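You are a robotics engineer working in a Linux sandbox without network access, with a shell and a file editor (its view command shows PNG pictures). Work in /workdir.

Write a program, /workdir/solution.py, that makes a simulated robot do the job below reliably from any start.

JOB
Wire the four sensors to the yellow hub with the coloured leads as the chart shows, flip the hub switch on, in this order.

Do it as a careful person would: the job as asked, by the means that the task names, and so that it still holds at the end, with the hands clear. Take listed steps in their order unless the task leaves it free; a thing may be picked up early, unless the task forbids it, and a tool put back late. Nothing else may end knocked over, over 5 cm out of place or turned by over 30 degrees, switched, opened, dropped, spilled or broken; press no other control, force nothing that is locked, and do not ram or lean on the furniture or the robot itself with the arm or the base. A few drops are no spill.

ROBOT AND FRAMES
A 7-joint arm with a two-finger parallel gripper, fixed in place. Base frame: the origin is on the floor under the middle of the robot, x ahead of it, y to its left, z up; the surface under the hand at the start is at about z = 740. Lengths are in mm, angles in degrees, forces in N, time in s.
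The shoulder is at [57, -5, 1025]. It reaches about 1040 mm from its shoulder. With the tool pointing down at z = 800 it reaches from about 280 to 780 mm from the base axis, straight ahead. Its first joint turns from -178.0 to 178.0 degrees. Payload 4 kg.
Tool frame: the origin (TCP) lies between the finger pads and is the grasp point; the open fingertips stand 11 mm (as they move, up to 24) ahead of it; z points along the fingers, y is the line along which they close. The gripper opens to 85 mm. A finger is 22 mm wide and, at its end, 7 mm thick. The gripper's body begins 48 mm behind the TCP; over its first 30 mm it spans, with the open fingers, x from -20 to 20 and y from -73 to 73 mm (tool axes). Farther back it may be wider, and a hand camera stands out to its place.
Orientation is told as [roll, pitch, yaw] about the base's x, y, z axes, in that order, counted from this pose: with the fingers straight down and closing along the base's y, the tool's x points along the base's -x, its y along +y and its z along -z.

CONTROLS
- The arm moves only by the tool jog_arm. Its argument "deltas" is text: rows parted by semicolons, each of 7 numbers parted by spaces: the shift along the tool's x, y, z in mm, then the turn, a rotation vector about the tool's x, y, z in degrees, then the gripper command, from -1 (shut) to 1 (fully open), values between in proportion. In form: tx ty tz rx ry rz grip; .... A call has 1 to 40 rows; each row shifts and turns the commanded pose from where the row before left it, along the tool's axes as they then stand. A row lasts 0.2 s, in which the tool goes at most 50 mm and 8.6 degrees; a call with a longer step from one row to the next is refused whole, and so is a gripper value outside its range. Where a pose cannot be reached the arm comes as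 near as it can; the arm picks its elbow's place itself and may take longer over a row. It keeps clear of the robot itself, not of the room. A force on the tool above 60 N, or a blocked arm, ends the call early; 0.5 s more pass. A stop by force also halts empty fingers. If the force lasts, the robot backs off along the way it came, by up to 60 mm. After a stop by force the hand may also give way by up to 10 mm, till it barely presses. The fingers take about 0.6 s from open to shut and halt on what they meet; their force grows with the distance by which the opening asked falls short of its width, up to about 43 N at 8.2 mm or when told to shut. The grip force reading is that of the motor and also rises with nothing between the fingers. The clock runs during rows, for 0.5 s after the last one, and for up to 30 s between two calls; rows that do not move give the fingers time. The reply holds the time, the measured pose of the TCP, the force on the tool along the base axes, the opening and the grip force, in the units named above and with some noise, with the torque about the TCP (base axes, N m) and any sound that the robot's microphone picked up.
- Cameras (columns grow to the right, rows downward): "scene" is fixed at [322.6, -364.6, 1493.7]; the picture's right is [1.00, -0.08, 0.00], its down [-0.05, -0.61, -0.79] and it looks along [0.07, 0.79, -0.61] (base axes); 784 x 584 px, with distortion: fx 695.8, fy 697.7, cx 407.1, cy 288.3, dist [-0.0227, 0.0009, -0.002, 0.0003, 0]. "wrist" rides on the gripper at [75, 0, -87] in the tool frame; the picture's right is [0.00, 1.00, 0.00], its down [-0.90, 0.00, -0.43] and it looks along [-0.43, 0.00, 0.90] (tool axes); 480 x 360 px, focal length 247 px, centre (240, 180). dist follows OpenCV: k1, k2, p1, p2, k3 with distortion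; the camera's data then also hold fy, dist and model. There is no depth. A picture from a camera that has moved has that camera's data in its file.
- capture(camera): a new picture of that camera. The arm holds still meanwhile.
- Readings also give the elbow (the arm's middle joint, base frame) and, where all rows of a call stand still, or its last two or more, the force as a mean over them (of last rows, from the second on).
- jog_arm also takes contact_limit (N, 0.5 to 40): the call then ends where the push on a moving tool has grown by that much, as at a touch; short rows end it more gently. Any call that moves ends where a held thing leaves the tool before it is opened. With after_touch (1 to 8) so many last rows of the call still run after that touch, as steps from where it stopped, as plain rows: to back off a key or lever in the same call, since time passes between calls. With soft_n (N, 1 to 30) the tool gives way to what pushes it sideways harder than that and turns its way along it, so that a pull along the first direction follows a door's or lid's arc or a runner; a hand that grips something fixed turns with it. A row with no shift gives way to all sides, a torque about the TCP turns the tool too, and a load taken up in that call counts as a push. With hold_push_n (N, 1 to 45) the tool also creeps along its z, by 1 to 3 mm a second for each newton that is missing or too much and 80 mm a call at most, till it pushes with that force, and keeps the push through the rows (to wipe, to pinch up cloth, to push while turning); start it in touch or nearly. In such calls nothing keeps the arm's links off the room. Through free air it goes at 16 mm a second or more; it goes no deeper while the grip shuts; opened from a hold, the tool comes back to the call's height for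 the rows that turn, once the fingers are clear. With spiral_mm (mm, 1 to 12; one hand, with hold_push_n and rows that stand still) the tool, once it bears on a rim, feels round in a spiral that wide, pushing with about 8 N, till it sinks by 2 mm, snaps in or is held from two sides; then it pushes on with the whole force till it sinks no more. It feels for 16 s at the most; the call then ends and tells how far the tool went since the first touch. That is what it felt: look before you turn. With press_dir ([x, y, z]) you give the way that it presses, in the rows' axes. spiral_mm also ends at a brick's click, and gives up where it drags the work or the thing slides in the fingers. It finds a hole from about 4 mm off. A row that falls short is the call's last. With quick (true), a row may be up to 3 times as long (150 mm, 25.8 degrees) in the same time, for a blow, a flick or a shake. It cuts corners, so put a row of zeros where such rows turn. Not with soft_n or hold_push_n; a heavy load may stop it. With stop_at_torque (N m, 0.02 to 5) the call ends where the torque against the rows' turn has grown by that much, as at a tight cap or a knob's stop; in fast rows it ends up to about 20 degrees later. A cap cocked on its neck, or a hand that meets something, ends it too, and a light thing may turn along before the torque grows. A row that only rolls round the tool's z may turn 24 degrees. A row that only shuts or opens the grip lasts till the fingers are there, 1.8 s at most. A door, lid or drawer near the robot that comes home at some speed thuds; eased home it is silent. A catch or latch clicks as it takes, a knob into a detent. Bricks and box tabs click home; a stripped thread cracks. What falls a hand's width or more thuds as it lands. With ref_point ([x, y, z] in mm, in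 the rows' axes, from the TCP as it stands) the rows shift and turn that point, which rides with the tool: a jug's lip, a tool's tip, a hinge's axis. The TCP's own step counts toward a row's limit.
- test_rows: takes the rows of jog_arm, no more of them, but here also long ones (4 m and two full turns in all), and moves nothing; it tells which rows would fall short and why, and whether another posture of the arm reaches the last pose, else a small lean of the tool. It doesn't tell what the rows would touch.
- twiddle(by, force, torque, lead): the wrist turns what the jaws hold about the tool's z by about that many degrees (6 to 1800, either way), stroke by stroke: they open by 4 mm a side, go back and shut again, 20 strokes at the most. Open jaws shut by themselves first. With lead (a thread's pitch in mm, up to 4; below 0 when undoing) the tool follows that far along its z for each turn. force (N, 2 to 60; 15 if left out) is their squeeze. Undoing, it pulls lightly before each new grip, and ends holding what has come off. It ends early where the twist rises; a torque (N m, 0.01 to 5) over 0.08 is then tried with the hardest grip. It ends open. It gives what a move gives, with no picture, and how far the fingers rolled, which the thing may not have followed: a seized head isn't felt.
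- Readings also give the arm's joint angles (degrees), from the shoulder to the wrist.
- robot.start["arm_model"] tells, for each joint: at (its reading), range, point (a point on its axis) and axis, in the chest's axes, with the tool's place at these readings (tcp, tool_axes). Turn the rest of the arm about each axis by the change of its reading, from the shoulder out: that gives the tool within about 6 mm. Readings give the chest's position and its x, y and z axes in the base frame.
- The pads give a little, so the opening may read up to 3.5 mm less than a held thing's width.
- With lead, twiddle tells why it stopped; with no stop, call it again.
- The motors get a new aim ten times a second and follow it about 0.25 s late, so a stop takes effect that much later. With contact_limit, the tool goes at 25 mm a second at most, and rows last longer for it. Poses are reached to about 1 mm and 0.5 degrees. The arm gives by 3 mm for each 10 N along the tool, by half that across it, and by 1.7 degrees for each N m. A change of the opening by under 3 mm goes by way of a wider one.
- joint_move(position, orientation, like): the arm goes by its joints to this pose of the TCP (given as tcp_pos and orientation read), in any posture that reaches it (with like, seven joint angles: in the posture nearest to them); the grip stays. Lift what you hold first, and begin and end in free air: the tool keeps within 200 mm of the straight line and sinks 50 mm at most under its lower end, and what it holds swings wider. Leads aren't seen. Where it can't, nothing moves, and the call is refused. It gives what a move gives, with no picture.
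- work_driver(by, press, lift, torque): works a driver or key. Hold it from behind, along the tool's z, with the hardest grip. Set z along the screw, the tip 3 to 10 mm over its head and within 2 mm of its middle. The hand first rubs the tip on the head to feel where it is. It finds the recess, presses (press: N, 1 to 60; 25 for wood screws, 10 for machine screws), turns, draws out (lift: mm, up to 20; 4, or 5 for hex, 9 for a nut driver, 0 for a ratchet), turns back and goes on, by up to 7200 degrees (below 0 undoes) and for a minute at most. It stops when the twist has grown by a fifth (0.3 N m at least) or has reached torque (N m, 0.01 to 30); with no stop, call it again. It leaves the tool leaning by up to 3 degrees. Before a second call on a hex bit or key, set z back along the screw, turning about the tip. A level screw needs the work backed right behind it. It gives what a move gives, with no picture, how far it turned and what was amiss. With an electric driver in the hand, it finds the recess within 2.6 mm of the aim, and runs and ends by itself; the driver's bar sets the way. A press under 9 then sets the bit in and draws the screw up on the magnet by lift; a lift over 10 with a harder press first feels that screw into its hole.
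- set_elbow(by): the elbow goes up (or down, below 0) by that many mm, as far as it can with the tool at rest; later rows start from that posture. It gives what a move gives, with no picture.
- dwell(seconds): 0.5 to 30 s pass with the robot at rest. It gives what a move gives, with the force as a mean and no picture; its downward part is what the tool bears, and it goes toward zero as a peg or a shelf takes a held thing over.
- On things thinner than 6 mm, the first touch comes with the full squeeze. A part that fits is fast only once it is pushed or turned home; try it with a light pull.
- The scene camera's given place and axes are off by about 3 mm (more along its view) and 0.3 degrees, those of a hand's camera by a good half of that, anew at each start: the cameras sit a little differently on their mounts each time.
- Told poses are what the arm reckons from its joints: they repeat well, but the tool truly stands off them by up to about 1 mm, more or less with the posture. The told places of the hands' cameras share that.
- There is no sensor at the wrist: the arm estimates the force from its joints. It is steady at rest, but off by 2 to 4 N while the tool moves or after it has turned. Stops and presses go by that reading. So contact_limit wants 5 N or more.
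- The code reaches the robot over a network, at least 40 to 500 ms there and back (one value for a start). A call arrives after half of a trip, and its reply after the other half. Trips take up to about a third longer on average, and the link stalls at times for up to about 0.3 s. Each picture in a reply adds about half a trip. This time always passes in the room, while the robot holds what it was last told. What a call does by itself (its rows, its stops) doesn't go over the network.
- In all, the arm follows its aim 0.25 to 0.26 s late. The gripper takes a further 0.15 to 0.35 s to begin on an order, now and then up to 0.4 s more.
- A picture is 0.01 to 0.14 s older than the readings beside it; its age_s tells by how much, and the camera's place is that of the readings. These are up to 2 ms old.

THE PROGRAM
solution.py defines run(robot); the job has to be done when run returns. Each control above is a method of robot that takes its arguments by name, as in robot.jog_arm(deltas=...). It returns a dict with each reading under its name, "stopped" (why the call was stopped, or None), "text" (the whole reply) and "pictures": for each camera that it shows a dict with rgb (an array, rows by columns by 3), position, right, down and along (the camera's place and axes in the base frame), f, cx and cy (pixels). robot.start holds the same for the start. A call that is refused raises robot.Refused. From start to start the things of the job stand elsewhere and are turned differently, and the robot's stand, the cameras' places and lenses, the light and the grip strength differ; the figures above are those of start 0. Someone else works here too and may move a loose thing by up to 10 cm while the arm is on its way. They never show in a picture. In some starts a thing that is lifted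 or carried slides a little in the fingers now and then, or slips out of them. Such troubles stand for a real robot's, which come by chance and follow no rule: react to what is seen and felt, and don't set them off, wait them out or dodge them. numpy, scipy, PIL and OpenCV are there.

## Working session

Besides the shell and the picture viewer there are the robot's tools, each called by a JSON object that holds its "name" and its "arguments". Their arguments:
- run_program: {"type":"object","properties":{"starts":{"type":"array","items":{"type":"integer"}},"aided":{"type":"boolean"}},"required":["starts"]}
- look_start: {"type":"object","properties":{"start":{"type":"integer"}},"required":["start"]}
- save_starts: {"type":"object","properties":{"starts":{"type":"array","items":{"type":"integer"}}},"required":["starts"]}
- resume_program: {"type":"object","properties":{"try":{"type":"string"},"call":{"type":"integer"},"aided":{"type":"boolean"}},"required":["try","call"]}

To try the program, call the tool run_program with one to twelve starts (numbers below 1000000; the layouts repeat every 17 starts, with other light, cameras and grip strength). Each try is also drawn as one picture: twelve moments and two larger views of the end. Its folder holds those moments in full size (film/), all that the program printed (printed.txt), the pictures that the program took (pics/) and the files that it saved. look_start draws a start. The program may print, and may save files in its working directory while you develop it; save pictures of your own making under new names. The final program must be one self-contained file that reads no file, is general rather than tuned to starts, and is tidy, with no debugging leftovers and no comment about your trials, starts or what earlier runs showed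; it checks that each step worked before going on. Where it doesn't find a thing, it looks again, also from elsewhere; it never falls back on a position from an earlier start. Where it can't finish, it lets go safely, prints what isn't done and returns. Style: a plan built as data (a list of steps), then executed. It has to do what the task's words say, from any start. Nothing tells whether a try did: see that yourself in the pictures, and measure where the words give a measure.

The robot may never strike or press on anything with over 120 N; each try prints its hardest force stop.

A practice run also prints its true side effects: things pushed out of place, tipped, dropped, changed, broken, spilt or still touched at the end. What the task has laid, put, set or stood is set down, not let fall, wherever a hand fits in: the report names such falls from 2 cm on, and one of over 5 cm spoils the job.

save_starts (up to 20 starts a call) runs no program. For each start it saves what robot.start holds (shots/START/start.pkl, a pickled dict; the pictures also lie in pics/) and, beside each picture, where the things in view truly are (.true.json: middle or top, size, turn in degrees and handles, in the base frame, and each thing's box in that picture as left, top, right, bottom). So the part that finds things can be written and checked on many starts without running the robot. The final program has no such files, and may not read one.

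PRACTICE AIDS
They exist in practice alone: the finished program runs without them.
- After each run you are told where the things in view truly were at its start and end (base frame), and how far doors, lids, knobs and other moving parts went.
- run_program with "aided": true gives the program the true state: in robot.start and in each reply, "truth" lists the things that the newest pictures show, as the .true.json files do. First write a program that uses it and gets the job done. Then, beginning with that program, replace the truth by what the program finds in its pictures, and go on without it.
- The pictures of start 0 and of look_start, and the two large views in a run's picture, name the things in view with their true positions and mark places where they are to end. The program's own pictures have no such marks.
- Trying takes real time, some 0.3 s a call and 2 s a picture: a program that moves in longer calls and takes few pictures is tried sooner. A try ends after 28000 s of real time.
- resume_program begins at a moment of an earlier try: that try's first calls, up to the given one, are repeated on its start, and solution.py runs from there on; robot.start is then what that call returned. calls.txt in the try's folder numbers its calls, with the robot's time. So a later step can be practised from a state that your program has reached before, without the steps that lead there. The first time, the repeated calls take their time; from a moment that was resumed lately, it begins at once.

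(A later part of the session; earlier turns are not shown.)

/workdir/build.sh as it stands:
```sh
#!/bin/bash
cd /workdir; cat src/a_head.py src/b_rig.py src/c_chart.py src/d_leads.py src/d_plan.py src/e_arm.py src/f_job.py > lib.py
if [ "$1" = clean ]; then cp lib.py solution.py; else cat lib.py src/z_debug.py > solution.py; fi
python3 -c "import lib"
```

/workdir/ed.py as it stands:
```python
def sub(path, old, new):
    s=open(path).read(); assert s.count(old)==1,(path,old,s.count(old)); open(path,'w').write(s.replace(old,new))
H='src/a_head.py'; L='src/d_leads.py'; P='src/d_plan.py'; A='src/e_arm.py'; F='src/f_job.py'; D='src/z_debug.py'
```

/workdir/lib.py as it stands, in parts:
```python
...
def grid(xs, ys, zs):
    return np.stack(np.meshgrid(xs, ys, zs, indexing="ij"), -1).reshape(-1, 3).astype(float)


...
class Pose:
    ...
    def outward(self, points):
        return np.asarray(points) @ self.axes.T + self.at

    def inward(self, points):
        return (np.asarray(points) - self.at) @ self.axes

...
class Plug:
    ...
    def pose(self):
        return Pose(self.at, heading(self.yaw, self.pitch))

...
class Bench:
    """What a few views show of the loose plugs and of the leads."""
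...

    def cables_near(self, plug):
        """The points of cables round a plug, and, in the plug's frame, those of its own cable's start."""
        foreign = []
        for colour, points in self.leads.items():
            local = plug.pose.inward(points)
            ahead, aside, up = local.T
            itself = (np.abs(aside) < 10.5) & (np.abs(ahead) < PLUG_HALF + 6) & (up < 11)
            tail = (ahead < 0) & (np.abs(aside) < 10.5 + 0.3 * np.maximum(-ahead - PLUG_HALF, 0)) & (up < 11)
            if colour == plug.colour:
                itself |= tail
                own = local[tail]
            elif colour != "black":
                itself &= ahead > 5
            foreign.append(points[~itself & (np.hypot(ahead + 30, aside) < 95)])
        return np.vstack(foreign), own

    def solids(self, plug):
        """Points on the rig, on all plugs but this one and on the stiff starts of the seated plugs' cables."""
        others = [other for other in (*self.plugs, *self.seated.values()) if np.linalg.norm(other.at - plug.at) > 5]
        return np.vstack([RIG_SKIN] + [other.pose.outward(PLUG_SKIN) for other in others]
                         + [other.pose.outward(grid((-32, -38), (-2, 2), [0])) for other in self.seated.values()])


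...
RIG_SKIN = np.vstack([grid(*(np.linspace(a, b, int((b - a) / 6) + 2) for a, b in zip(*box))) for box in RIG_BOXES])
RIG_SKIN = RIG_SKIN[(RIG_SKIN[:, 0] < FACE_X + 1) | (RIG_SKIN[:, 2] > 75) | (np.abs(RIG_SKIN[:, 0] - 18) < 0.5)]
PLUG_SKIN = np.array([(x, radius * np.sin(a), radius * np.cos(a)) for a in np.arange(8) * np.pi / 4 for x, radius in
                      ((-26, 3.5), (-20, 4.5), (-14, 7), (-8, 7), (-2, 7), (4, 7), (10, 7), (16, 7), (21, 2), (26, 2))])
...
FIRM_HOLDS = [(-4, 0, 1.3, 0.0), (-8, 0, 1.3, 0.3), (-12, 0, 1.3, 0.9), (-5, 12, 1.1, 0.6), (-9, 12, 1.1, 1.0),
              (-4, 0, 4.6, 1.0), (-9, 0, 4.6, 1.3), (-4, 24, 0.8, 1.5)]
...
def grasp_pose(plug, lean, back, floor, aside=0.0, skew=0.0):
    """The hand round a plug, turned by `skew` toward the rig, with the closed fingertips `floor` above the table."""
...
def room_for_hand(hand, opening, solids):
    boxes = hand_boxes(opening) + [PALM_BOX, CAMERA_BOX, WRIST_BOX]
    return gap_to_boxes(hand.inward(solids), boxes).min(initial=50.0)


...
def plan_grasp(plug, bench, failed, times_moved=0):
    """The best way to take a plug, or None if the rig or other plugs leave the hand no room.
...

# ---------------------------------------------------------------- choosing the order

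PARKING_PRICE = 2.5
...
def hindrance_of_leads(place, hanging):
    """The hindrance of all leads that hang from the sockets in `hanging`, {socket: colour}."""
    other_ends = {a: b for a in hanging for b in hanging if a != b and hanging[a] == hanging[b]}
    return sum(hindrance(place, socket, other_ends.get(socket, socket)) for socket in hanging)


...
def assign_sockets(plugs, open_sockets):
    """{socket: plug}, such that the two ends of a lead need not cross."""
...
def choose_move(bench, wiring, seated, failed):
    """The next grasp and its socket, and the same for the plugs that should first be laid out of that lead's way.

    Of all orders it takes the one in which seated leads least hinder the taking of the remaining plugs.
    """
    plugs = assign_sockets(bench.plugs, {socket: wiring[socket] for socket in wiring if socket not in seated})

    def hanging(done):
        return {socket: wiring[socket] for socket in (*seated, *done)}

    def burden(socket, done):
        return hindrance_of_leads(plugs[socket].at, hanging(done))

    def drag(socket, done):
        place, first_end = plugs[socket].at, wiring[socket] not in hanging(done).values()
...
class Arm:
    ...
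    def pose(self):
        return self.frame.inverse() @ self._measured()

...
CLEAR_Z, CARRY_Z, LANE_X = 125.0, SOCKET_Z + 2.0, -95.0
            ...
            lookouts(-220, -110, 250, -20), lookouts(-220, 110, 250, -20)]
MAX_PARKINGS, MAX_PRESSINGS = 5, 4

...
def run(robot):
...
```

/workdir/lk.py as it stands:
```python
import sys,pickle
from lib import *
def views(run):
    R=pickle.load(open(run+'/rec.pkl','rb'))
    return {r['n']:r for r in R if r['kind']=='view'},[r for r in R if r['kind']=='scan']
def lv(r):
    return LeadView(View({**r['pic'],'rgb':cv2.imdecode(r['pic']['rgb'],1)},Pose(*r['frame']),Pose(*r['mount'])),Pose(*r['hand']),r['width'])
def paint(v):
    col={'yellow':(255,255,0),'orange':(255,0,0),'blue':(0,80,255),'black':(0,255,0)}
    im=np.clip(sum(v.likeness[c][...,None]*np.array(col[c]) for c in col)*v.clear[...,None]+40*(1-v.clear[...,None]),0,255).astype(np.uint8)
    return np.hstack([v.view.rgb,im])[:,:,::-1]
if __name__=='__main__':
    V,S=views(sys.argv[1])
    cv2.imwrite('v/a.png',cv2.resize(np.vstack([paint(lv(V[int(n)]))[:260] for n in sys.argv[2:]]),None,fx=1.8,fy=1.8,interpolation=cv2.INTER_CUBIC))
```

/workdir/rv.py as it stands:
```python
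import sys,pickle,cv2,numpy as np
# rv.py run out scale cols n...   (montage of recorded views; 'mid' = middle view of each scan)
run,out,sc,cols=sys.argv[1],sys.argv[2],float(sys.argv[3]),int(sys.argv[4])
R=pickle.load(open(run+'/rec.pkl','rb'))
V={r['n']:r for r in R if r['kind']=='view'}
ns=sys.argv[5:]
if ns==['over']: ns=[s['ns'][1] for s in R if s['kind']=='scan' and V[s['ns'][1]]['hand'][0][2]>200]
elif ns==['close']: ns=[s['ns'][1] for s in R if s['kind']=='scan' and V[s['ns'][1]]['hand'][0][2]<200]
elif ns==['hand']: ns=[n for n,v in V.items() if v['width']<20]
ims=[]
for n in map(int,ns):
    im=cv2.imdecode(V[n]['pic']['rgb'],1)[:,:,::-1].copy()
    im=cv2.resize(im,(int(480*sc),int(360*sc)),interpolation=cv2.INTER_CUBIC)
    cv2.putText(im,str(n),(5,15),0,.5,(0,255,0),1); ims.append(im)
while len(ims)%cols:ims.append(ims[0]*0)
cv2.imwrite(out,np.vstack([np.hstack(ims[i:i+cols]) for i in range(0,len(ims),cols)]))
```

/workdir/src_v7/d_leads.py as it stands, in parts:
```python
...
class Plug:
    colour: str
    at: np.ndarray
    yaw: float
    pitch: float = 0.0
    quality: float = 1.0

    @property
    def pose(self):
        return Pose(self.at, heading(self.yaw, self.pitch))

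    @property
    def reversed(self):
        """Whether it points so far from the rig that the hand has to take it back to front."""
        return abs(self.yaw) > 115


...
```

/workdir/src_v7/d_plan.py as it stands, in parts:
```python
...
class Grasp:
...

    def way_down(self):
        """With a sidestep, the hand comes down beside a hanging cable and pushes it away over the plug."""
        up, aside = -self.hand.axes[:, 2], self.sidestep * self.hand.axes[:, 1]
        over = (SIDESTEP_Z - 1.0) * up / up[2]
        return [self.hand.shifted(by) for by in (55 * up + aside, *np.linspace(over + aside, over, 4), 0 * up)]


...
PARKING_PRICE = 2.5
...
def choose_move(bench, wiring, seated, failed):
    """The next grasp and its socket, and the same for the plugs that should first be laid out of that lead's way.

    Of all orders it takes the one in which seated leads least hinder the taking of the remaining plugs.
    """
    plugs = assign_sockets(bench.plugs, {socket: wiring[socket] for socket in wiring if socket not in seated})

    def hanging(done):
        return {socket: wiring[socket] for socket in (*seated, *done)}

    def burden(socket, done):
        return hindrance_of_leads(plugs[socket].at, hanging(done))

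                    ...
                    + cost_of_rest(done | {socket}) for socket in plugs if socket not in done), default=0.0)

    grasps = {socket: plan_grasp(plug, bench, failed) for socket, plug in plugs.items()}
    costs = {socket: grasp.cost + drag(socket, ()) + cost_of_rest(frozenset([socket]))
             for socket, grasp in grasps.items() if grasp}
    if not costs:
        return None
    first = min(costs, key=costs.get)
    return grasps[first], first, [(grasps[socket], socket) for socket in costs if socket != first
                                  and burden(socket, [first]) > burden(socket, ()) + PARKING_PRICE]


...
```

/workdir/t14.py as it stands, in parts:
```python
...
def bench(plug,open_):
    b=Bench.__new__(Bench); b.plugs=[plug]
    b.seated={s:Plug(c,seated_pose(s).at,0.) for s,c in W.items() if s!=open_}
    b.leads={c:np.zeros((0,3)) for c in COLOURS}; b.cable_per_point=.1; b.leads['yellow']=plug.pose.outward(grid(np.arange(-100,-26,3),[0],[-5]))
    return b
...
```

View /workdir/v/a.png

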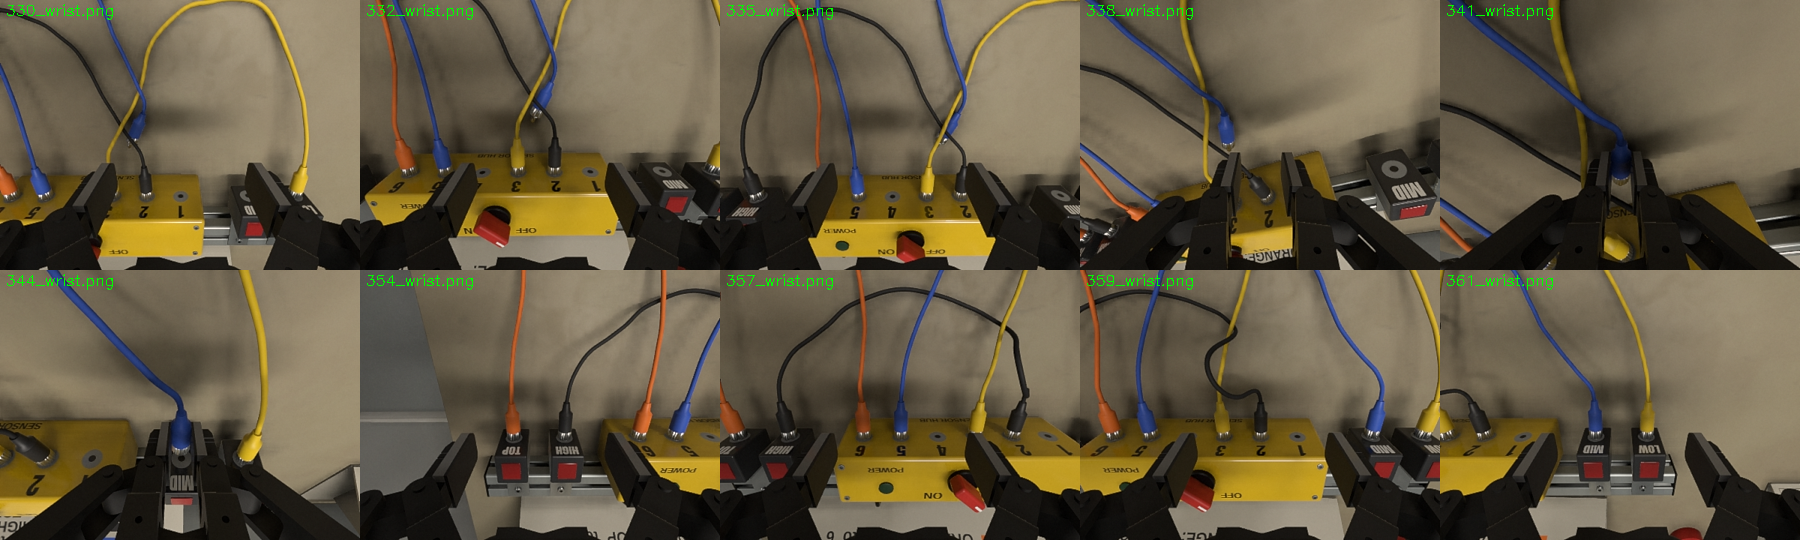

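```bash
cd /workdir && cat > t24.py <<'E'
from lk import *
W={'LOW':'yellow','3':'yellow','MID':'blue','5':'blue','HIGH':'black','2':'black','TOP':'orange','6':'orange'}
V,S=views(sys.argv[1])
for s in S[1:]:
    if V[s['ns'][0]]['hand'][0][2]>200:
        b=Bench([lv(V[n]) for n in s['ns']],s['seated'])
        pl=assign_sockets(b.plugs,{k:c for k,c in W.items() if k not in s['seated']})
        out=[]
        for k,p in pl.items():
            g=plan_grasp(p,b,[]); out.append(f"{k}({p.at[0]:.0f},{p.at[1]:.0f},{p.yaw:.0f}) "+(f"c{g.cost:.1f} b{g.back}" if g else 'None')+f" h{hindrance_of_leads(p.at,s['seated']):.1f}")
        print(s['ns'][0],' | '.join(out))
E
python3 t24.py runs/040_start700025; python3 rv.py runs/040_start700025 v/a.png 0.9 4 over
```

```text
46 3(-164,137,19) c1.2 b-4 h0.0 | LOW(-182,189,21) c0.5 b-4 h0.0 | 5(-122,36,-17) c0.0 b-4 h0.0 | MID(-106,88,-16) c0.0 b-4 h0.0 | HIGH(-110,-106,-28) c0.0 b-4 h0.0 | 2(-86,-58,-27) c0.0 b-4 h0.0 | TOP(-78,-244,6) c1.4 b-4 h0.0 | 6(-83,-191,6) c0.9 b-4 h0.0
73 3(-164,137,19) c1.1 b-4 h0.0 | LOW(-182,189,22) c0.5 b-4 h0.0 | 5(-122,37,-17) c0.2 b-4 h0.6 | MID(-106,88,-16) c0.1 b-4 h0.2 | HIGH(-110,-107,-30) c0.1 b-4 h0.0 | TOP(-78,-245,5) c1.4 b-4 h0.0 | 6(-83,-191,5) c1.4 b-4 h0.0
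102 3(-162,135,31) c0.7 b-4 h0.0 | LOW(-182,189,22) c0.4 b-4 h0.0 | MID(-66,92,18) c4.8 b-27 h2.2 | HIGH(-118,-101,-36) c0.0 b-4 h0.0 | TOP(-78,-245,5) c1.2 b-4 h0.0 | 6(-83,-191,5) c0.4 b-4 h0.0
130 3(-162,135,31) c0.4 b-4 h0.0 | LOW(-182,188,21) c0.3 b-4 h0.0 | MID(-66,92,18) c4.8 b-27 h2.2 | HIGH(-118,-101,-36) c1.0 b-4 h0.9 | TOP(-77,-245,-15) c0.8 b-4 h0.0
158 3(-162,135,31) c0.6 b-4 h0.0 | LOW(-182,188,21) c0.9 b-4 h0.0 | MID(-65,86,44) c5.1 b-44 h2.4 | TOP(-76,-243,-41) c0.7 b-4 h0.0
187 3(-162,135,31) c0.8 b-4 h0.0 | LOW(-182,188,21) c0.5 b-4 h0.0 | MID(-65,86,44) c5.2 b-44 h2.3
216 3(-141,127,-25) c0.0 b-4 h0.0 | MID(-65,86,44) c5.1 b-44 h2.4
243 MID(-65,87,44) c9.1 b-44 h2.4
262 MID(-64,73,47) c7.8 b-60 h7.9
286 MID(-94,46,-24) c3.7 b-4 h1.3
```

View /workdir/v/a.png

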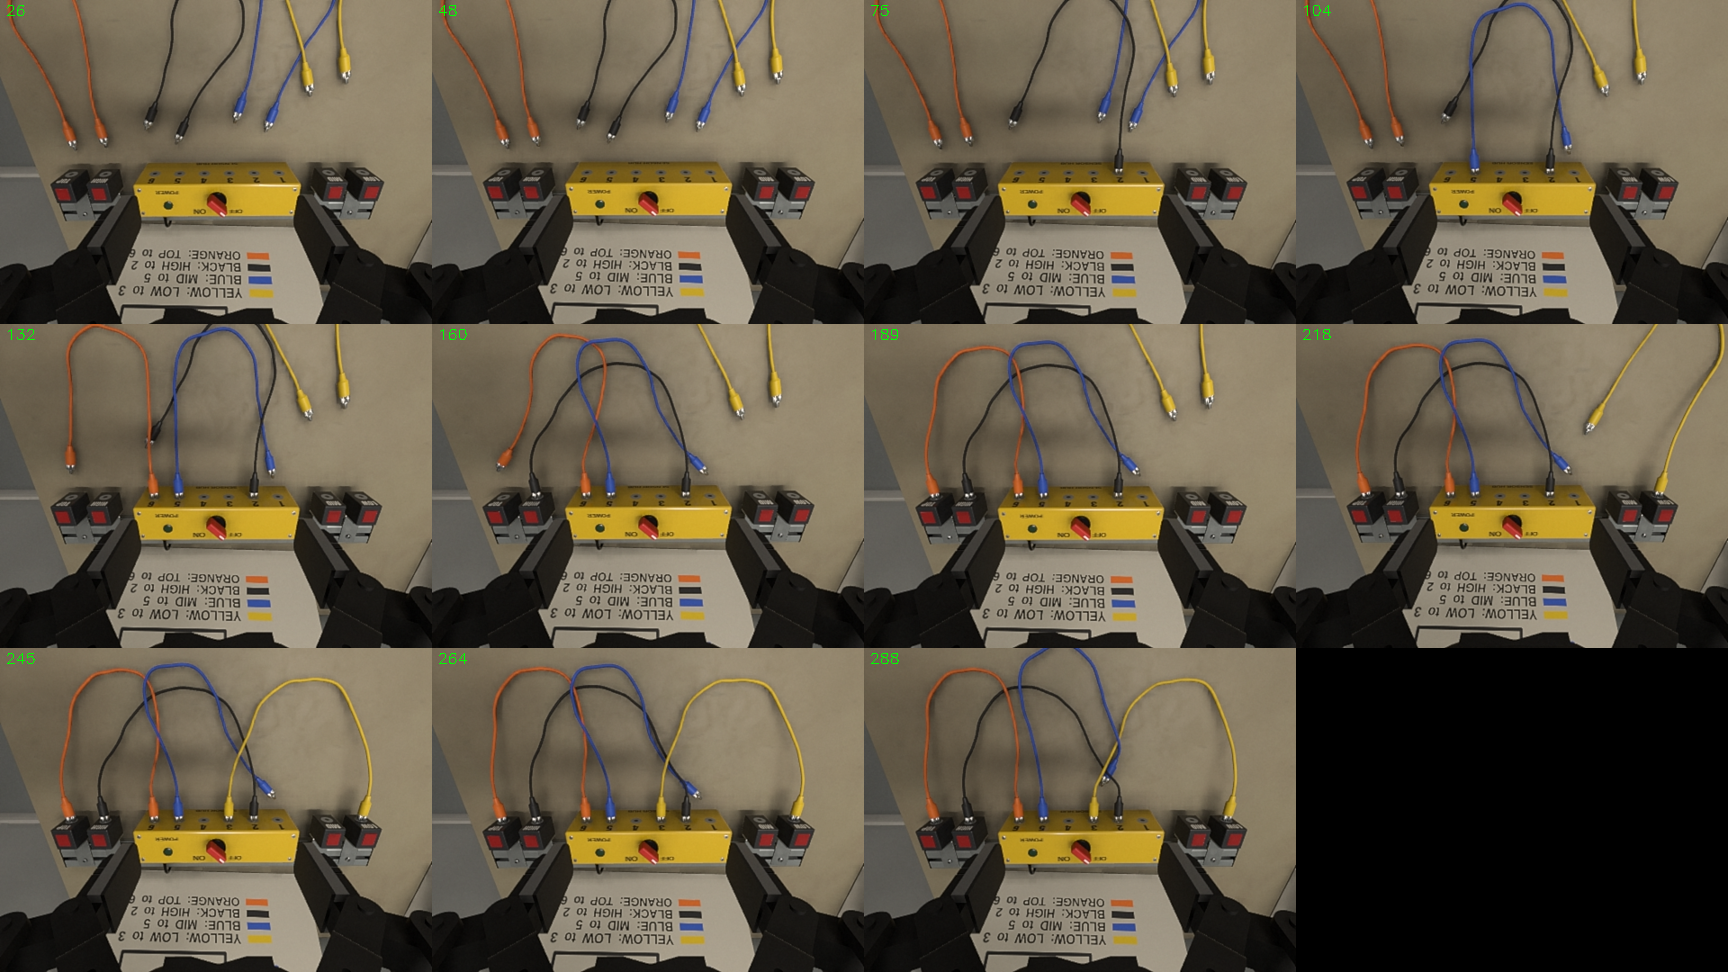

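```bash
cd /workdir && python3 - <<'E'
from ed import *
sub(P,'''# ---------------------------------------------------------------- choosing the order
''','''def is_cornered(plug, bench):
    """Whether the rig and the seated plugs, which will not go away, bar every firm hold on a plug."""
    fixtures = bench.fixtures()
    return all(room_for_hand(grasp_pose(plug, lean, back, floor), 21, fixtures) < 2.5
               for back, lean, floor, _ in FIRM_HOLDS)


# ---------------------------------------------------------------- choosing the order
''')
sub(L,'''    def solids(self, plug):
        """Points on the rig, on all plugs but this one and on the stiff starts of the seated plugs' cables."""
        others = [other for other in (*self.plugs, *self.seated.values()) if np.linalg.norm(other.at - plug.at) > 5]
        return np.vstack([RIG_SKIN] + [other.pose.outward(PLUG_SKIN) for other in others]
                         + [other.pose.outward(grid((-32, -38), (-2, 2), [0])) for other in self.seated.values()])
''','''    def fixtures(self):
        """Points on the rig, on the seated plugs and on the stiff starts of their cables."""
        skin = np.vstack([PLUG_SKIN, grid((-32, -38), (-2, 2), [0])])
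        return np.vstack([RIG_SKIN] + [plug.pose.outward(skin) for plug in self.seated.values()])

    def solids(self, plug):
        """Points on the fixtures and on all loose plugs but this one."""
        others = [other for other in self.plugs if np.linalg.norm(other.at - plug.at) > 5]
        return np.vstack([self.fixtures()] + [other.pose.outward(PLUG_SKIN) for other in others])
''')
E
./build.sh; cat > t25.py <<'E'
from lk import *
import glob,multiprocessing as mp
W={'LOW':'yellow','3':'yellow','MID':'blue','5':'blue','HIGH':'black','2':'black','TOP':'orange','6':'orange'}
def one(run):
    V,S=views(run); out=[]
    for s in S[1:]:
        if V[s['ns'][0]]['hand'][0][2]>200:
            b=Bench([lv(V[n]) for n in s['ns']],s['seated'])
            pl=assign_sockets(b.plugs,{k:c for k,c in W.items() if k not in s['seated']})
            for k,p in pl.items():
                g=plan_grasp(p,b,[]); c=is_cornered(p,b)
                if c or not g or (not g.firm and p.at[0]>-90): out.append(f"{len(s['seated'])}:{k}({p.at[0]:.0f},{p.at[1]:.0f},{p.yaw:.0f})"+('C' if c else '')+(f"{g.cost:.1f}/{g.back}" if g else 'None'))
    return f"{run[5:]} L{int(run.split('start')[1])%17} "+' '.join(out)
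with mp.Pool() as p: print('\n'.join(p.map(one,sorted(glob.glob('runs/036*')+glob.glob('runs/040*')+glob.glob('runs/028*')))))
E
python3 t25.py
```

```text
028_start75 L7 2:HIGH(-65,-100,-22)C4.8/-44 3:HIGH(-65,-101,-22)C4.8/-44 4:HIGH(-65,-100,-22)C4.8/-44 5:HIGH(-65,-101,-22)C4.8/-44 6:HIGH(-66,-101,-28)C4.8/-44 7:HIGH(-58,-151,-33)C7.1/-60 7:HIGH(-59,-150,-32)C6.3/-60
028_start76 L8 6:LOW(-37,269,41)C4.5/-44 7:LOW(-37,269,41)C5.1/-27
028_start77 L9 
028_start78 L10 
028_start79 L11 0:TOP(-29,-265,28)3.4/-29 1:TOP(-29,-266,26)3.4/-29 2:TOP(-29,-266,26)3.3/-29 3:TOP(-29,-266,26)3.5/-29 4:TOP(-30,-265,28)3.2/-29 5:TOP(-29,-266,27)3.3/-29 6:TOP(-29,-265,-10)C3.6/-29 7:TOP(-48,-245,-37)C4.7/-5
028_start80 L12 
028_start81 L13 
028_start82 L14 3:2(-31,505,-119)0.0/-4
028_start83 L15 7:MID(-41,142,25)C3.4/-4
028_start84 L16 2:MID(-75,90,-4)C2.6/-4 3:MID(-70,92,17)C4.1/-27 4:MID(-70,92,17)C4.1/-27 5:MID(-70,87,42)C7.0/-60 6:MID(-70,87,42)C6.9/-60 7:MID(-71,87,42)C6.9/-60 7:MID(-68,81,50)C8.2/-60
028_start86 L1 1:LOW(-28,278,-24)3.2/-29 2:LOW(-28,278,-24)3.2/-29 2:MID(-78,95,20)C3.8/-27 3:MID(-93,91,52)C4.0/-27 4:LOW(-28,278,-24)3.3/-29 4:MID(-93,90,52)C4.0/-27 5:LOW(-28,278,-24)3.2/-29 5:MID(-93,90,52)C4.0/-27 6:LOW(-28,270,40)C6.0/-60 6:MID(-93,90,52)C4.0/-27 6:LOW(-28,270,40)C6.0/-60 7:LOW(-28,270,41)C7.5/-27
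028_start89 L4 2:HIGH(-70,-79,-17)C3.7/-17 3:HIGH(-70,-79,-17)C3.7/-17 4:HIGH(-70,-79,-17)C3.7/-17 5:HIGH(-52,-62,-2)C4.5/-44
036_start2000 L11 3:MID(-89,66,23)C3.7/-4 4:MID(-89,66,24)C3.5/-4 5:MID(-89,66,23)C3.4/-4 5:TOP(-29,-265,-11)C3.5/-29 6:TOP(-29,-265,-11)C3.5/-29 7:TOP(-30,-261,-31)C4.6/-27
036_start2013 L7 2:HIGH(-66,-100,-23)C4.8/-44 7:HIGH(-102,-137,-46)C3.3/19
036_start2020 L14 4:MID(-60,86,13)C4.9/-44 5:MID(-59,86,13)C4.9/-44 6:MID(-60,86,13)C4.9/-44 6:MID(-100,97,29)C3.3/-29
036_start2026 L3 6:MID(-71,153,48)3.2/-29
036_start2033 L10 
036_start2037 L14 4:MID(-60,86,13)C4.9/-44 5:MID(-61,86,13)C4.9/-44 6:MID(-61,86,14)C4.9/-44 7:MID(-67,84,37)C7.9/-27 7:MID(-105,100,56)C2.9/11
036_start2051 L11 0:TOP(-29,-266,26)3.4/-29 1:TOP(-29,-266,28)3.4/-29 2:TOP(-29,-266,27)3.3/-29 3:TOP(-30,-267,27)3.3/-29 4:TOP(-30,-266,26)3.3/-29 5:TOP(-30,-265,28)3.3/-29 5:TOP(-29,-266,27)3.5/-29 6:TOP(-29,-267,27)3.2/-29 7:TOP(-27,-263,-17)C3.6/-27
036_start2062 L5 
036_start2072 L15 
036_start2075 L1 0:LOW(-28,277,-24)3.4/-29 1:LOW(-28,277,-25)3.4/-29 2:LOW(-28,278,-24)3.4/-29 2:MID(-76,95,20)C3.8/-27 3:LOW(-28,277,-24)3.4/-29 3:MID(-89,92,45)C4.1/-27 4:LOW(-28,278,-24)3.4/-29 4:MID(-89,92,45)C4.1/-27 5:LOW(-28,277,-24)3.3/-29 5:MID(-88,92,45)C4.1/-27 6:LOW(-28,269,40)C6.0/-44 6:MID(-89,92,45)C4.1/-27 6:LOW(-28,269,40)C6.0/-60 7:LOW(-28,269,40)C7.9/-27
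036_start2090 L16 2:MID(-66,91,14)C4.6/-27 3:MID(-66,91,14)C4.6/-27 4:MID(-64,85,44)C5.1/-44 5:MID(-64,85,43)C9.2/-44 6:MID(-64,86,44)C9.2/-44 7:MID(-64,85,43)C9.2/-44 7:MID(-63,66,45)C6.7/-60
036_start680007 L7 2:HIGH(-66,-99,-21)C4.7/-44 3:HIGH(-66,-100,-22)C4.8/-44 4:HIGH(-66,-100,-22)C4.7/-44 5:HIGH(-67,-100,-28)C4.5/-44 5:HIGH(-67,-100,-29)C4.5/-44
040_start2023 L0 4:5(-73,22,-17)C4.1/-27 4:TOP(-83,-221,-31)C3.7/-27 5:5(-73,22,-17)C4.1/-27 5:TOP(-83,-221,-31)C3.7/-27 5:TOP(-83,-221,-32)C3.7/-27 6:5(-102,-4,-58)C4.4/19 6:TOP(-83,-221,-31)C3.7/-27 6:5(-102,-3,-58)C4.5/19 7:5(-102,-3,-59)C4.4/19
040_start680007 L7 2:HIGH(-66,-99,-22)C4.7/-44 3:HIGH(-65,-99,-22)C4.8/-44 4:HIGH(-66,-99,-21)C4.8/-44
040_start700025 L16 2:MID(-66,92,18)C4.8/-27 3:MID(-66,92,18)C4.8/-27 4:MID(-65,86,44)C5.1/-44 5:MID(-65,86,44)C5.2/-44 6:MID(-65,86,44)C5.1/-44 7:MID(-65,87,44)C9.1/-44 7:MID(-64,73,47)C7.8/-60 7:MID(-94,46,-24)C3.7/-4
040_start700037 L11 0:TOP(-29,-266,26)3.4/-29 1:TOP(-29,-266,27)3.4/-29 2:TOP(-29,-266,28)3.4/-29 3:TOP(-29,-267,26)3.2/-29 4:TOP(-29,-267,27)3.4/-29 5:TOP(-29,-266,27)3.4/-29 6:TOP(-28,-265,-10)C3.9/-29 7:TOP(-47,-245,-37)C5.0/-5
```

```bash
cd /workdir && cp src_v7/d_plan.py src_v7/d_leads.py src/ && python3 - <<'E'
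from ed import *
sub(P,'''    """The next grasp and its socket, and the same for the plugs that should first be laid out of that lead's way.
''','''    """The next grasp and its socket, and the same for the plugs that should first be laid in a better place.
''')
sub(P,'''    return grasps[first], first, [(grasps[socket], socket) for socket in costs if socket != first
                                  and burden(socket, [first]) > burden(socket, ()) + PARKING_PRICE]
''','''    return grasps[first], first, [(grasps[socket], socket) for socket in costs if socket != first and (
        grasps[socket].cornered or burden(socket, [first]) > burden(socket, ()) + PARKING_PRICE)]
''')
sub(P,'''    def way_down(self):
''','''    @property
    def cornered(self):
        """Whether the plug can only be towed, from so near the rig that each further lead will make it harder."""
        return not self.firm and self.plug.at[0] > LANE_X and not self.doubt

    def way_down(self):
''')
sub(F,'MAX_PARKINGS, MAX_PRESSINGS = 5, 4','MAX_PARKINGS, MAX_PRESSINGS = 8, 4')
E
./build.sh; python3 - <<'E'
import re,glob
for f in sorted(glob.glob('runs/0[234]*/log.txt')):
    for l in open(f):
        if l.startswith('scan#'):
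            for m in re.finditer(r'(\w+)\[\s*(\S+)\s+(\S+)\s+\S+\s*\] y\S+ p\S+ q(\S+)',l):
                if abs(float(m[3]))>340 or float(m[2])<-300 or float(m[2])>0: print(f[5:-8],l.split()[0],m[0])
E
python3 lk.py runs/028_start82 $(grep 505 runs/028_start82/log.txt | grep '^scan' | head -1 | sed -E 's/scan#([0-9]+).*/\1/' | awk '{print $1, $1+4}')
```

```text
028_start82 scan#155 bla[-30.7 505.3  18.9] y-119 p38 q0.47
029_start99 scan#160 bla[-26.3 508.9  11.5] y-112 p18 q0.40
```

View /workdir/v/a.png

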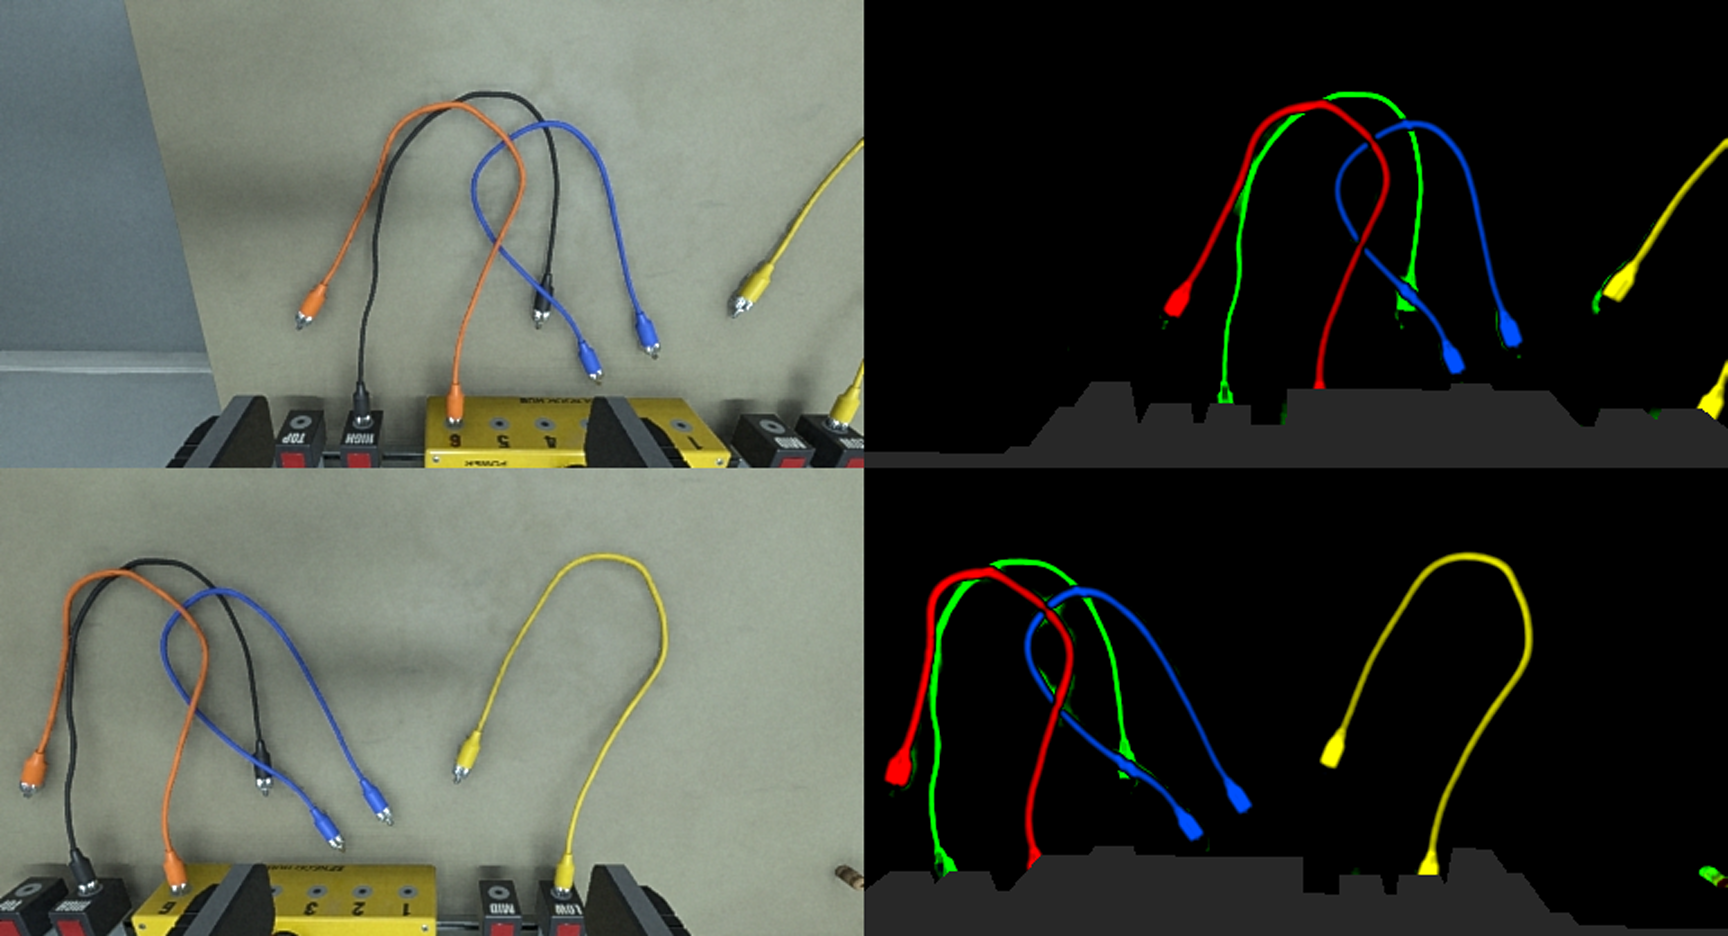

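```bash
cd /workdir && cat > t26.py <<'E'
from lk import *
import glob,multiprocessing as mp
def one(run):
    V,S=views(run); out=[]
    for s in S[1:]:
        b=Bench([lv(V[n]) for n in s['ns']],s['seated'])
        fr=Pose(*V[s['ns'][0]]['frame'])
        for p in b.plugs:
            d=np.linalg.norm(b.leads[p.colour]-p.at,axis=1)
            T=[np.linalg.norm(fr.inward(t['centre'])-p.at) for n in s['ns'] for t in V[n]['truth'] if t['name']==p.colour+' plug']
            out.append((round(float(((d>40)&(d<90)).sum()*b.cable_per_point),1),run[5:],s['ns'][0],p.colour,p.at.round().tolist(),round(float(p.quality),2),round(min(T+[999]))))
    return out
with mp.Pool() as p: R=sum(p.map(one,sorted(glob.glob('runs/036*')+glob.glob('runs/040*')+glob.glob('runs/02[89]*'))),[])
R.sort(); print(len(R)); [print(r) for r in R[:14]]; print('false'); [print(r) for r in R if r[-1]>15]
E
python3 t26.py
```

```text
Still running in the background as job /tmp/bash_jobs.1000/5df16121aae1 (pid 11003).
```

```bash
cat /tmp/bash_jobs.1000/5df16121aae1/stdout
```

```text
2751
(0.0, '028_start75', 212, 'orange', [-149.0, -140.0, 7.0], 0.52, 2)
(0.0, '028_start77', 136, 'yellow', [-192.0, 100.0, 9.0], 0.64, 3)
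(0.0, '028_start77', 136, 'yellow', [-184.0, 211.0, 7.0], 0.63, 1)
(0.0, '028_start81', 54, 'orange', [-145.0, -183.0, 7.0], 0.62, 1)
(0.0, '028_start82', 155, 'black', [-31.0, 505.0, 19.0], 0.47, 541)
(0.0, '028_start82', 189, 'yellow', [-150.0, 137.0, 8.0], 0.48, 16)
(0.0, '029_start93', 134, 'yellow', [-64.0, 214.0, 7.0], 0.49, 15)
(0.0, '029_start99', 160, 'black', [-26.0, 509.0, 12.0], 0.4, 544)
(0.0, '036_start2013', 132, 'yellow', [-45.0, 172.0, 7.0], 0.62, 2)
(0.0, '036_start2037', 107, 'orange', [-172.0, -116.0, 7.0], 0.9, 0)
(0.0, '036_start2037', 163, 'yellow', [-140.0, 148.0, 7.0], 0.54, 2)
(0.0, '036_start2051', 107, 'black', [-122.0, -69.0, 7.0], 0.47, 5)
(0.0, '040_start700037', 133, 'orange', [-56.0, -206.0, 9.0], 0.44, 11)
(0.4, '036_start2020', 115, 'orange', [-173.0, -117.0, 7.0], 0.95, 2)
false
(0.0, '028_start82', 155, 'black', [-31.0, 505.0, 19.0], 0.47, 541)
(0.0, '028_start82', 189, 'yellow', [-150.0, 137.0, 8.0], 0.48, 16)
(0.0, '029_start99', 160, 'black', [-26.0, 509.0, 12.0], 0.4, 544)
(4.1, '028_start89', 111, 'orange', [-161.0, 28.0, 7.0], 0.46, 179)
(7.3, '036_start2062', 105, 'yellow', [-244.0, 59.0, 7.0], 0.43, 110)
(9.1, '036_start2090', 170, 'orange', [-66.0, -125.0, 7.0], 0.49, 51)
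(9.9, '036_start2051', 107, 'black', [-107.0, -64.0, 7.0], 0.45, 17)
(13.3, '040_start700037', 106, 'black', [-106.0, -64.0, 7.0], 0.46, 19)
(13.8, '029_start101', 137, 'black', [-124.0, -94.0, 7.0], 0.68, 20)
(14.3, '028_start79', 108, 'black', [-106.0, -64.0, 7.0], 0.45, 18)
(14.7, '029_start99', 166, 'black', [-191.0, -184.0, 8.0], 0.48, 153)
(15.3, '028_start86', 162, 'blue', [-49.0, -38.0, 14.0], 0.5, 40)
(17.3, '036_start2062', 132, 'black', [-141.0, -82.0, 7.0], 0.56, 19)
(17.7, '036_start2037', 192, 'black', [-169.0, -68.0, 12.0], 0.41, 25)
(17.7, '036_start2062', 158, 'orange', [-41.0, -134.0, 8.0], 0.54, 51)
(18.0, '036_start2090', 198, 'orange', [-230.0, -55.0, 7.0], 0.49, 195)
(20.4, '028_start84', 222, 'blue', [-44.0, -37.0, 13.0], 0.47, 39)
(20.7, '029_start99', 111, 'black', [-147.0, -28.0, 7.0], 0.59, 18)
(20.8, '036_start2090', 226, 'blue', [-43.0, -33.0, 12.0], 0.44, 43)
(21.0, '029_start91', 299, 'yellow', [-46.0, 55.0, 7.0], 0.52, 51)
(21.0, '029_start93', 189, 'black', [-135.0, 6.0, 7.0], 0.47, 68)
(21.9, '028_start89', 168, 'yellow', [-234.0, 69.0, 7.0], 0.46, 201)
(23.7, '036_start2075', 79, 'yellow', [-74.0, 237.0, 7.0], 0.43, 29)
(25.5, '028_start84', 79, 'orange', [-249.0, -189.0, 7.0], 0.42, 166)
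(25.9, '028_start86', 79, 'yellow', [-70.0, 235.0, 7.0], 0.45, 25)
(26.2, '028_start75', 52, 'orange', [-281.0, -102.0, 7.0], 0.48, 116)
(26.6, '028_start81', 194, 'yellow', [-222.0, 153.0, 7.0], 0.44, 100)
(26.7, '028_start77', 106, 'orange', [-220.0, -68.0, 7.0], 0.46, 168)
(26.9, '036_start680007', 50, 'orange', [-282.0, -101.0, 7.0], 0.5, 117)
(27.3, '029_start91', 216, 'yellow', [-215.0, 144.0, 7.0], 0.48, 138)
(27.3, '029_start99', 138, 'black', [-148.0, -32.0, 7.0], 0.46, 20)
(27.5, '036_start2062', 185, 'orange', [-189.0, -107.0, 9.0], 0.52, 152)
(27.7, '040_start2023', 111, 'orange', [-203.0, -93.0, 7.0], 0.53, 165)
(28.2, '029_start101', 218, 'black', [-124.0, -97.0, 7.0], 0.49, 18)
(29.4, '028_start78', 225, 'yellow', [-166.0, 38.0, 7.0], 0.44, 130)
(29.8, '029_start91', 404, 'yellow', [-104.0, 48.0, 7.0], 0.46, 76)
(30.2, '028_start86', 79, 'yellow', [-119.0, 254.0, 7.0], 0.43, 78)
(31.1, '029_start101', 212, 'black', [-124.0, -94.0, 7.0], 0.42, 20)
(31.6, '029_start90', 84, 'black', [-218.0, -83.0, 7.0], 0.44, 93)
(32.8, '040_start680007', 129, 'black', [-175.0, 56.0, 7.0], 0.52, 137)
(33.3, '029_start92', 78, 'orange', [-185.0, -141.0, 24.0], 0.86, 23)
(33.6, '036_start2062', 79, 'blue', [-150.0, -38.0, 7.0], 0.46, 117)
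(34.5, '029_start92', 78, 'orange', [-264.0, -112.0, 7.0], 0.47, 95)
(35.0, '028_start81', 138, 'yellow', [-219.0, 154.0, 7.0], 0.44, 97)
(35.0, '036_start2026', 138, 'blue', [-233.0, 5.0, 7.0], 0.41, 205)
(35.2, '029_start92', 53, 'orange', [-263.0, -111.0, 8.0], 0.47, 95)
(35.6, '040_start680007', 52, 'orange', [-263.0, -112.0, 7.0], 0.48, 95)
(36.3, '036_start2000', 79, 'yellow', [-61.0, 201.0, 15.0], 0.45, 17)
(36.5, '036_start2090', 85, 'orange', [-198.0, -179.0, 7.0], 0.45, 115)
(36.6, '028_start82', 210, 'black', [-146.0, -24.0, 7.0], 0.52, 23)
(37.7, '036_start680007', 132, 'black', [-177.0, 56.0, 7.0], 0.5, 139)
(39.9, '036_start2037', 80, 'black', [-155.0, -20.0, 7.0], 0.67, 16)
(40.2, '028_start82', 79, 'black', [-156.0, -19.0, 9.0], 0.67, 18)
(41.1, '040_start680007', 52, 'orange', [-188.0, -138.0, 27.0], 0.85, 28)
(42.4, '036_start2013', 51, 'orange', [-258.0, -116.0, 7.0], 0.47, 88)
(42.5, '028_start78', 52, 'orange', [-187.0, -190.0, 7.0], 0.41, 92)
(42.6, '036_start2020', 56, 'black', [-155.0, -21.0, 7.0], 0.71, 16)
(42.9, '029_start91', 109, 'yellow', [-127.0, 187.0, 7.0], 0.41, 43)
(42.9, '036_start2000', 79, 'orange', [-229.0, -271.0, 7.0], 0.48, 187)
(43.1, '036_start2090', 143, 'yellow', [-236.0, 85.0, 14.0], 0.42, 89)
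(43.3, '029_start101', 60, 'yellow', [-210.0, 113.0, 8.0], 0.48, 52)
(43.6, '036_start2062', 52, 'orange', [-125.0, -216.0, 7.0], 0.42, 75)
(43.7, '036_start2013', 75, 'yellow', [-141.0, 160.0, 7.0], 0.42, 96)
(44.2, '028_start83', 139, 'orange', [-113.0, -113.0, 7.0], 0.46, 80)
(44.2, '029_start90', 55, 'orange', [-125.0, -216.0, 7.0], 0.42, 74)
(45.5, '036_start2037', 80, 'black', [-213.0, 4.0, 7.0], 0.45, 78)
(45.6, '036_start2033', 77, 'orange', [-184.0, -190.0, 7.0], 0.41, 91)
(46.4, '036_start2051', 163, 'orange', [-230.0, -271.0, 7.0], 0.46, 189)
(46.9, '036_start2090', 57, 'yellow', [-211.0, 114.0, 7.0], 0.5, 51)
(47.0, '036_start2020', 56, 'black', [-202.0, -9.0, 7.0], 0.44, 64)
(47.2, '028_start82', 79, 'black', [-223.0, -1.0, 7.0], 0.44, 87)
(47.8, '036_start680007', 50, 'orange', [-188.0, -137.0, 29.0], 0.85, 31)
(50.0, '029_start101', 184, 'black', [-125.0, -94.0, 7.0], 0.43, 22)
(50.1, '036_start2033', 186, 'yellow', [-130.0, 54.0, 7.0], 0.44, 101)
(50.3, '036_start2000', 162, 'blue', [-140.0, -53.0, 15.0], 0.41, 101)
(51.2, '029_start101', 158, 'black', [-124.0, -93.0, 7.0], 0.45, 22)
(51.4, '029_start101', 131, 'black', [-124.0, -94.0, 7.0], 0.46, 21)
(52.2, '029_start99', 222, 'blue', [-151.0, -57.0, 17.0], 0.4, 112)
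(52.6, '040_start700025', 165, 'blue', [-139.0, -57.0, 7.0], 0.4, 103)
(53.0, '028_start81', 166, 'yellow', [-199.0, 179.0, 7.0], 0.41, 68)
(53.5, '029_start99', 130, 'black', [-145.0, -28.0, 7.0], 0.4, 16)
(54.4, '028_start82', 202, 'black', [-152.0, -32.0, 7.0], 0.61, 29)
(55.7, '040_start700025', 136, 'yellow', [-230.0, 96.0, 7.0], 0.42, 77)
(56.2, '036_start2000', 133, 'black', [-162.0, 37.0, 7.0], 0.41, 126)
(58.2, '028_start83', 167, 'blue', [-88.0, -35.0, 7.0], 0.45, 65)
(58.3, '036_start2090', 116, 'blue', [-204.0, -67.0, 34.0], 0.42, 160)
(58.4, '036_start2000', 51, 'orange', [-116.0, -237.0, 7.0], 0.46, 69)
(59.3, '036_start2013', 181, 'black', [-136.0, 46.0, 7.0], 0.5, 101)
(59.9, '040_start2023', 139, 'yellow', [-131.0, 182.0, 7.0], 0.5, 16)
(60.3, '029_start101', 164, 'blue', [-136.0, -11.0, 7.0], 0.41, 84)
(63.4, '029_start92', 264, 'black', [-133.0, 38.0, 10.0], 0.44, 98)
(68.4, '029_start101', 164, 'black', [-132.0, -96.0, 7.0], 0.54, 26)
(68.8, '028_start82', 161, 'blue', [-156.0, -36.0, 13.0], 0.45, 109)
(70.2, '028_start78', 108, 'yellow', [-186.0, 174.0, 7.0], 0.42, 65)
(70.7, '028_start82', 216, 'black', [-140.0, -24.0, 7.0], 0.51, 18)
(73.0, '029_start101', 112, 'blue', [-155.0, -21.0, 7.0], 0.42, 102)
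(74.9, '036_start2062', 158, 'black', [-195.0, -79.0, 7.0], 0.52, 73)
(77.0, '029_start92', 344, 'black', [-173.0, 60.0, 11.0], 0.45, 133)
(80.2, '036_start2020', 226, 'black', [-178.0, 62.0, 12.0], 0.42, 139)
(81.1, '028_start89', 111, 'black', [-132.0, 36.0, 7.0], 0.49, 99)
(81.5, '028_start75', 158, 'black', [-123.0, 46.0, 7.0], 0.49, 90)
(84.3, '036_start2033', 103, 'yellow', [-186.0, 173.0, 7.0], 0.43, 65)
(84.6, '028_start89', 253, 'yellow', [-155.0, 42.0, 7.0], 0.48, 121)
(86.3, '029_start92', 294, 'blue', [-204.0, -86.0, 7.0], 0.42, 167)
(90.4, '028_start82', 189, 'blue', [-135.0, -38.0, 7.0], 0.43, 93)
(93.9, '028_start75', 131, 'blue', [-194.0, -58.0, 11.0], 0.4, 156)
(96.4, '028_start78', 108, 'yellow', [-134.0, 141.0, 38.0], 0.79, 41)
(97.3, '029_start101', 241, 'black', [-244.0, -30.0, 20.0], 0.44, 155)
(100.6, '028_start82', 202, 'blue', [-134.0, -30.0, 7.0], 0.49, 87)
(106.5, '028_start82', 50, 'black', [-158.0, -22.0, 7.0], 0.56, 19)
(108.5, '028_start82', 196, 'black', [-231.0, -163.0, 7.0], 0.44, 173)
(109.1, '028_start80', 171, 'blue', [-222.0, -108.0, 7.0], 0.48, 189)
(109.3, '028_start82', 182, 'black', [-233.0, -162.0, 8.0], 0.43, 174)
(109.5, '036_start2000', 190, 'orange', [-110.0, -121.0, 7.0], 0.51, 79)
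(109.8, '029_start99', 104, 'black', [-291.0, -101.0, 23.0], 0.41, 180)
(109.9, '036_start2020', 172, 'black', [-169.0, 69.0, 12.0], 0.51, 131)
(123.5, '028_start75', 103, 'orange', [-197.0, -190.0, 25.0], 0.89, 24)
(126.1, '028_start86', 135, 'blue', [-222.0, -109.0, 7.0], 0.48, 190)
(129.6, '036_start2020', 86, 'black', [-162.0, -23.0, 7.0], 0.57, 22)
(133.0, '036_start2013', 237, 'black', [-132.0, 44.0, 7.0], 0.42, 98)
(145.3, '028_start89', 139, 'orange', [-214.0, -54.0, 7.0], 0.51, 126)
(173.6, '029_start99', 55, 'black', [-180.0, -24.0, 10.0], 0.51, 40)
(178.0, '036_start2037', 52, 'black', [-186.0, -21.0, 7.0], 0.48, 46)
(178.1, '028_start82', 108, 'black', [-159.0, -22.0, 7.0], 0.53, 20)
(209.0, '029_start91', 77, 'blue', [-120.0, 77.0, 46.0], 0.71, 54)
```

```bash
cd /workdir && python3 - <<'E'
from ed import *
sub(L,'''    def cables_near(self, plug):''','''    def has_cable(self, plug):
        distances = np.linalg.norm(self.leads[plug.colour] - plug.at, axis=1)
        return ((distances > 40) & (distances < 90)).sum() * self.cable_per_point > 3.0

    def cables_near(self, plug):''')
sub(P,'''    plugs = assign_sockets(bench.plugs, {socket: wiring[socket] for socket in wiring if socket not in seated})
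''','''    plugs = assign_sockets([plug for plug in bench.plugs if bench.has_cable(plug)],
                           {socket: wiring[socket] for socket in wiring if socket not in seated})
''')
E
./build.sh; python3 -c "
for l in (16,16,7,14,14,1,1,11,11,0,4,8): pass
print([(n,n%17) for n in (3008,3025,2999,3006,3023,2993,3010,3003,3020,2992,2996,3000)])"
```

```text
[(3008, 16), (3025, 16), (2999, 7), (3006, 14), (3023, 14), (2993, 1), (3010, 1), (3003, 11), (3020, 11), (2992, 0), (2996, 4), (3000, 8)]
```

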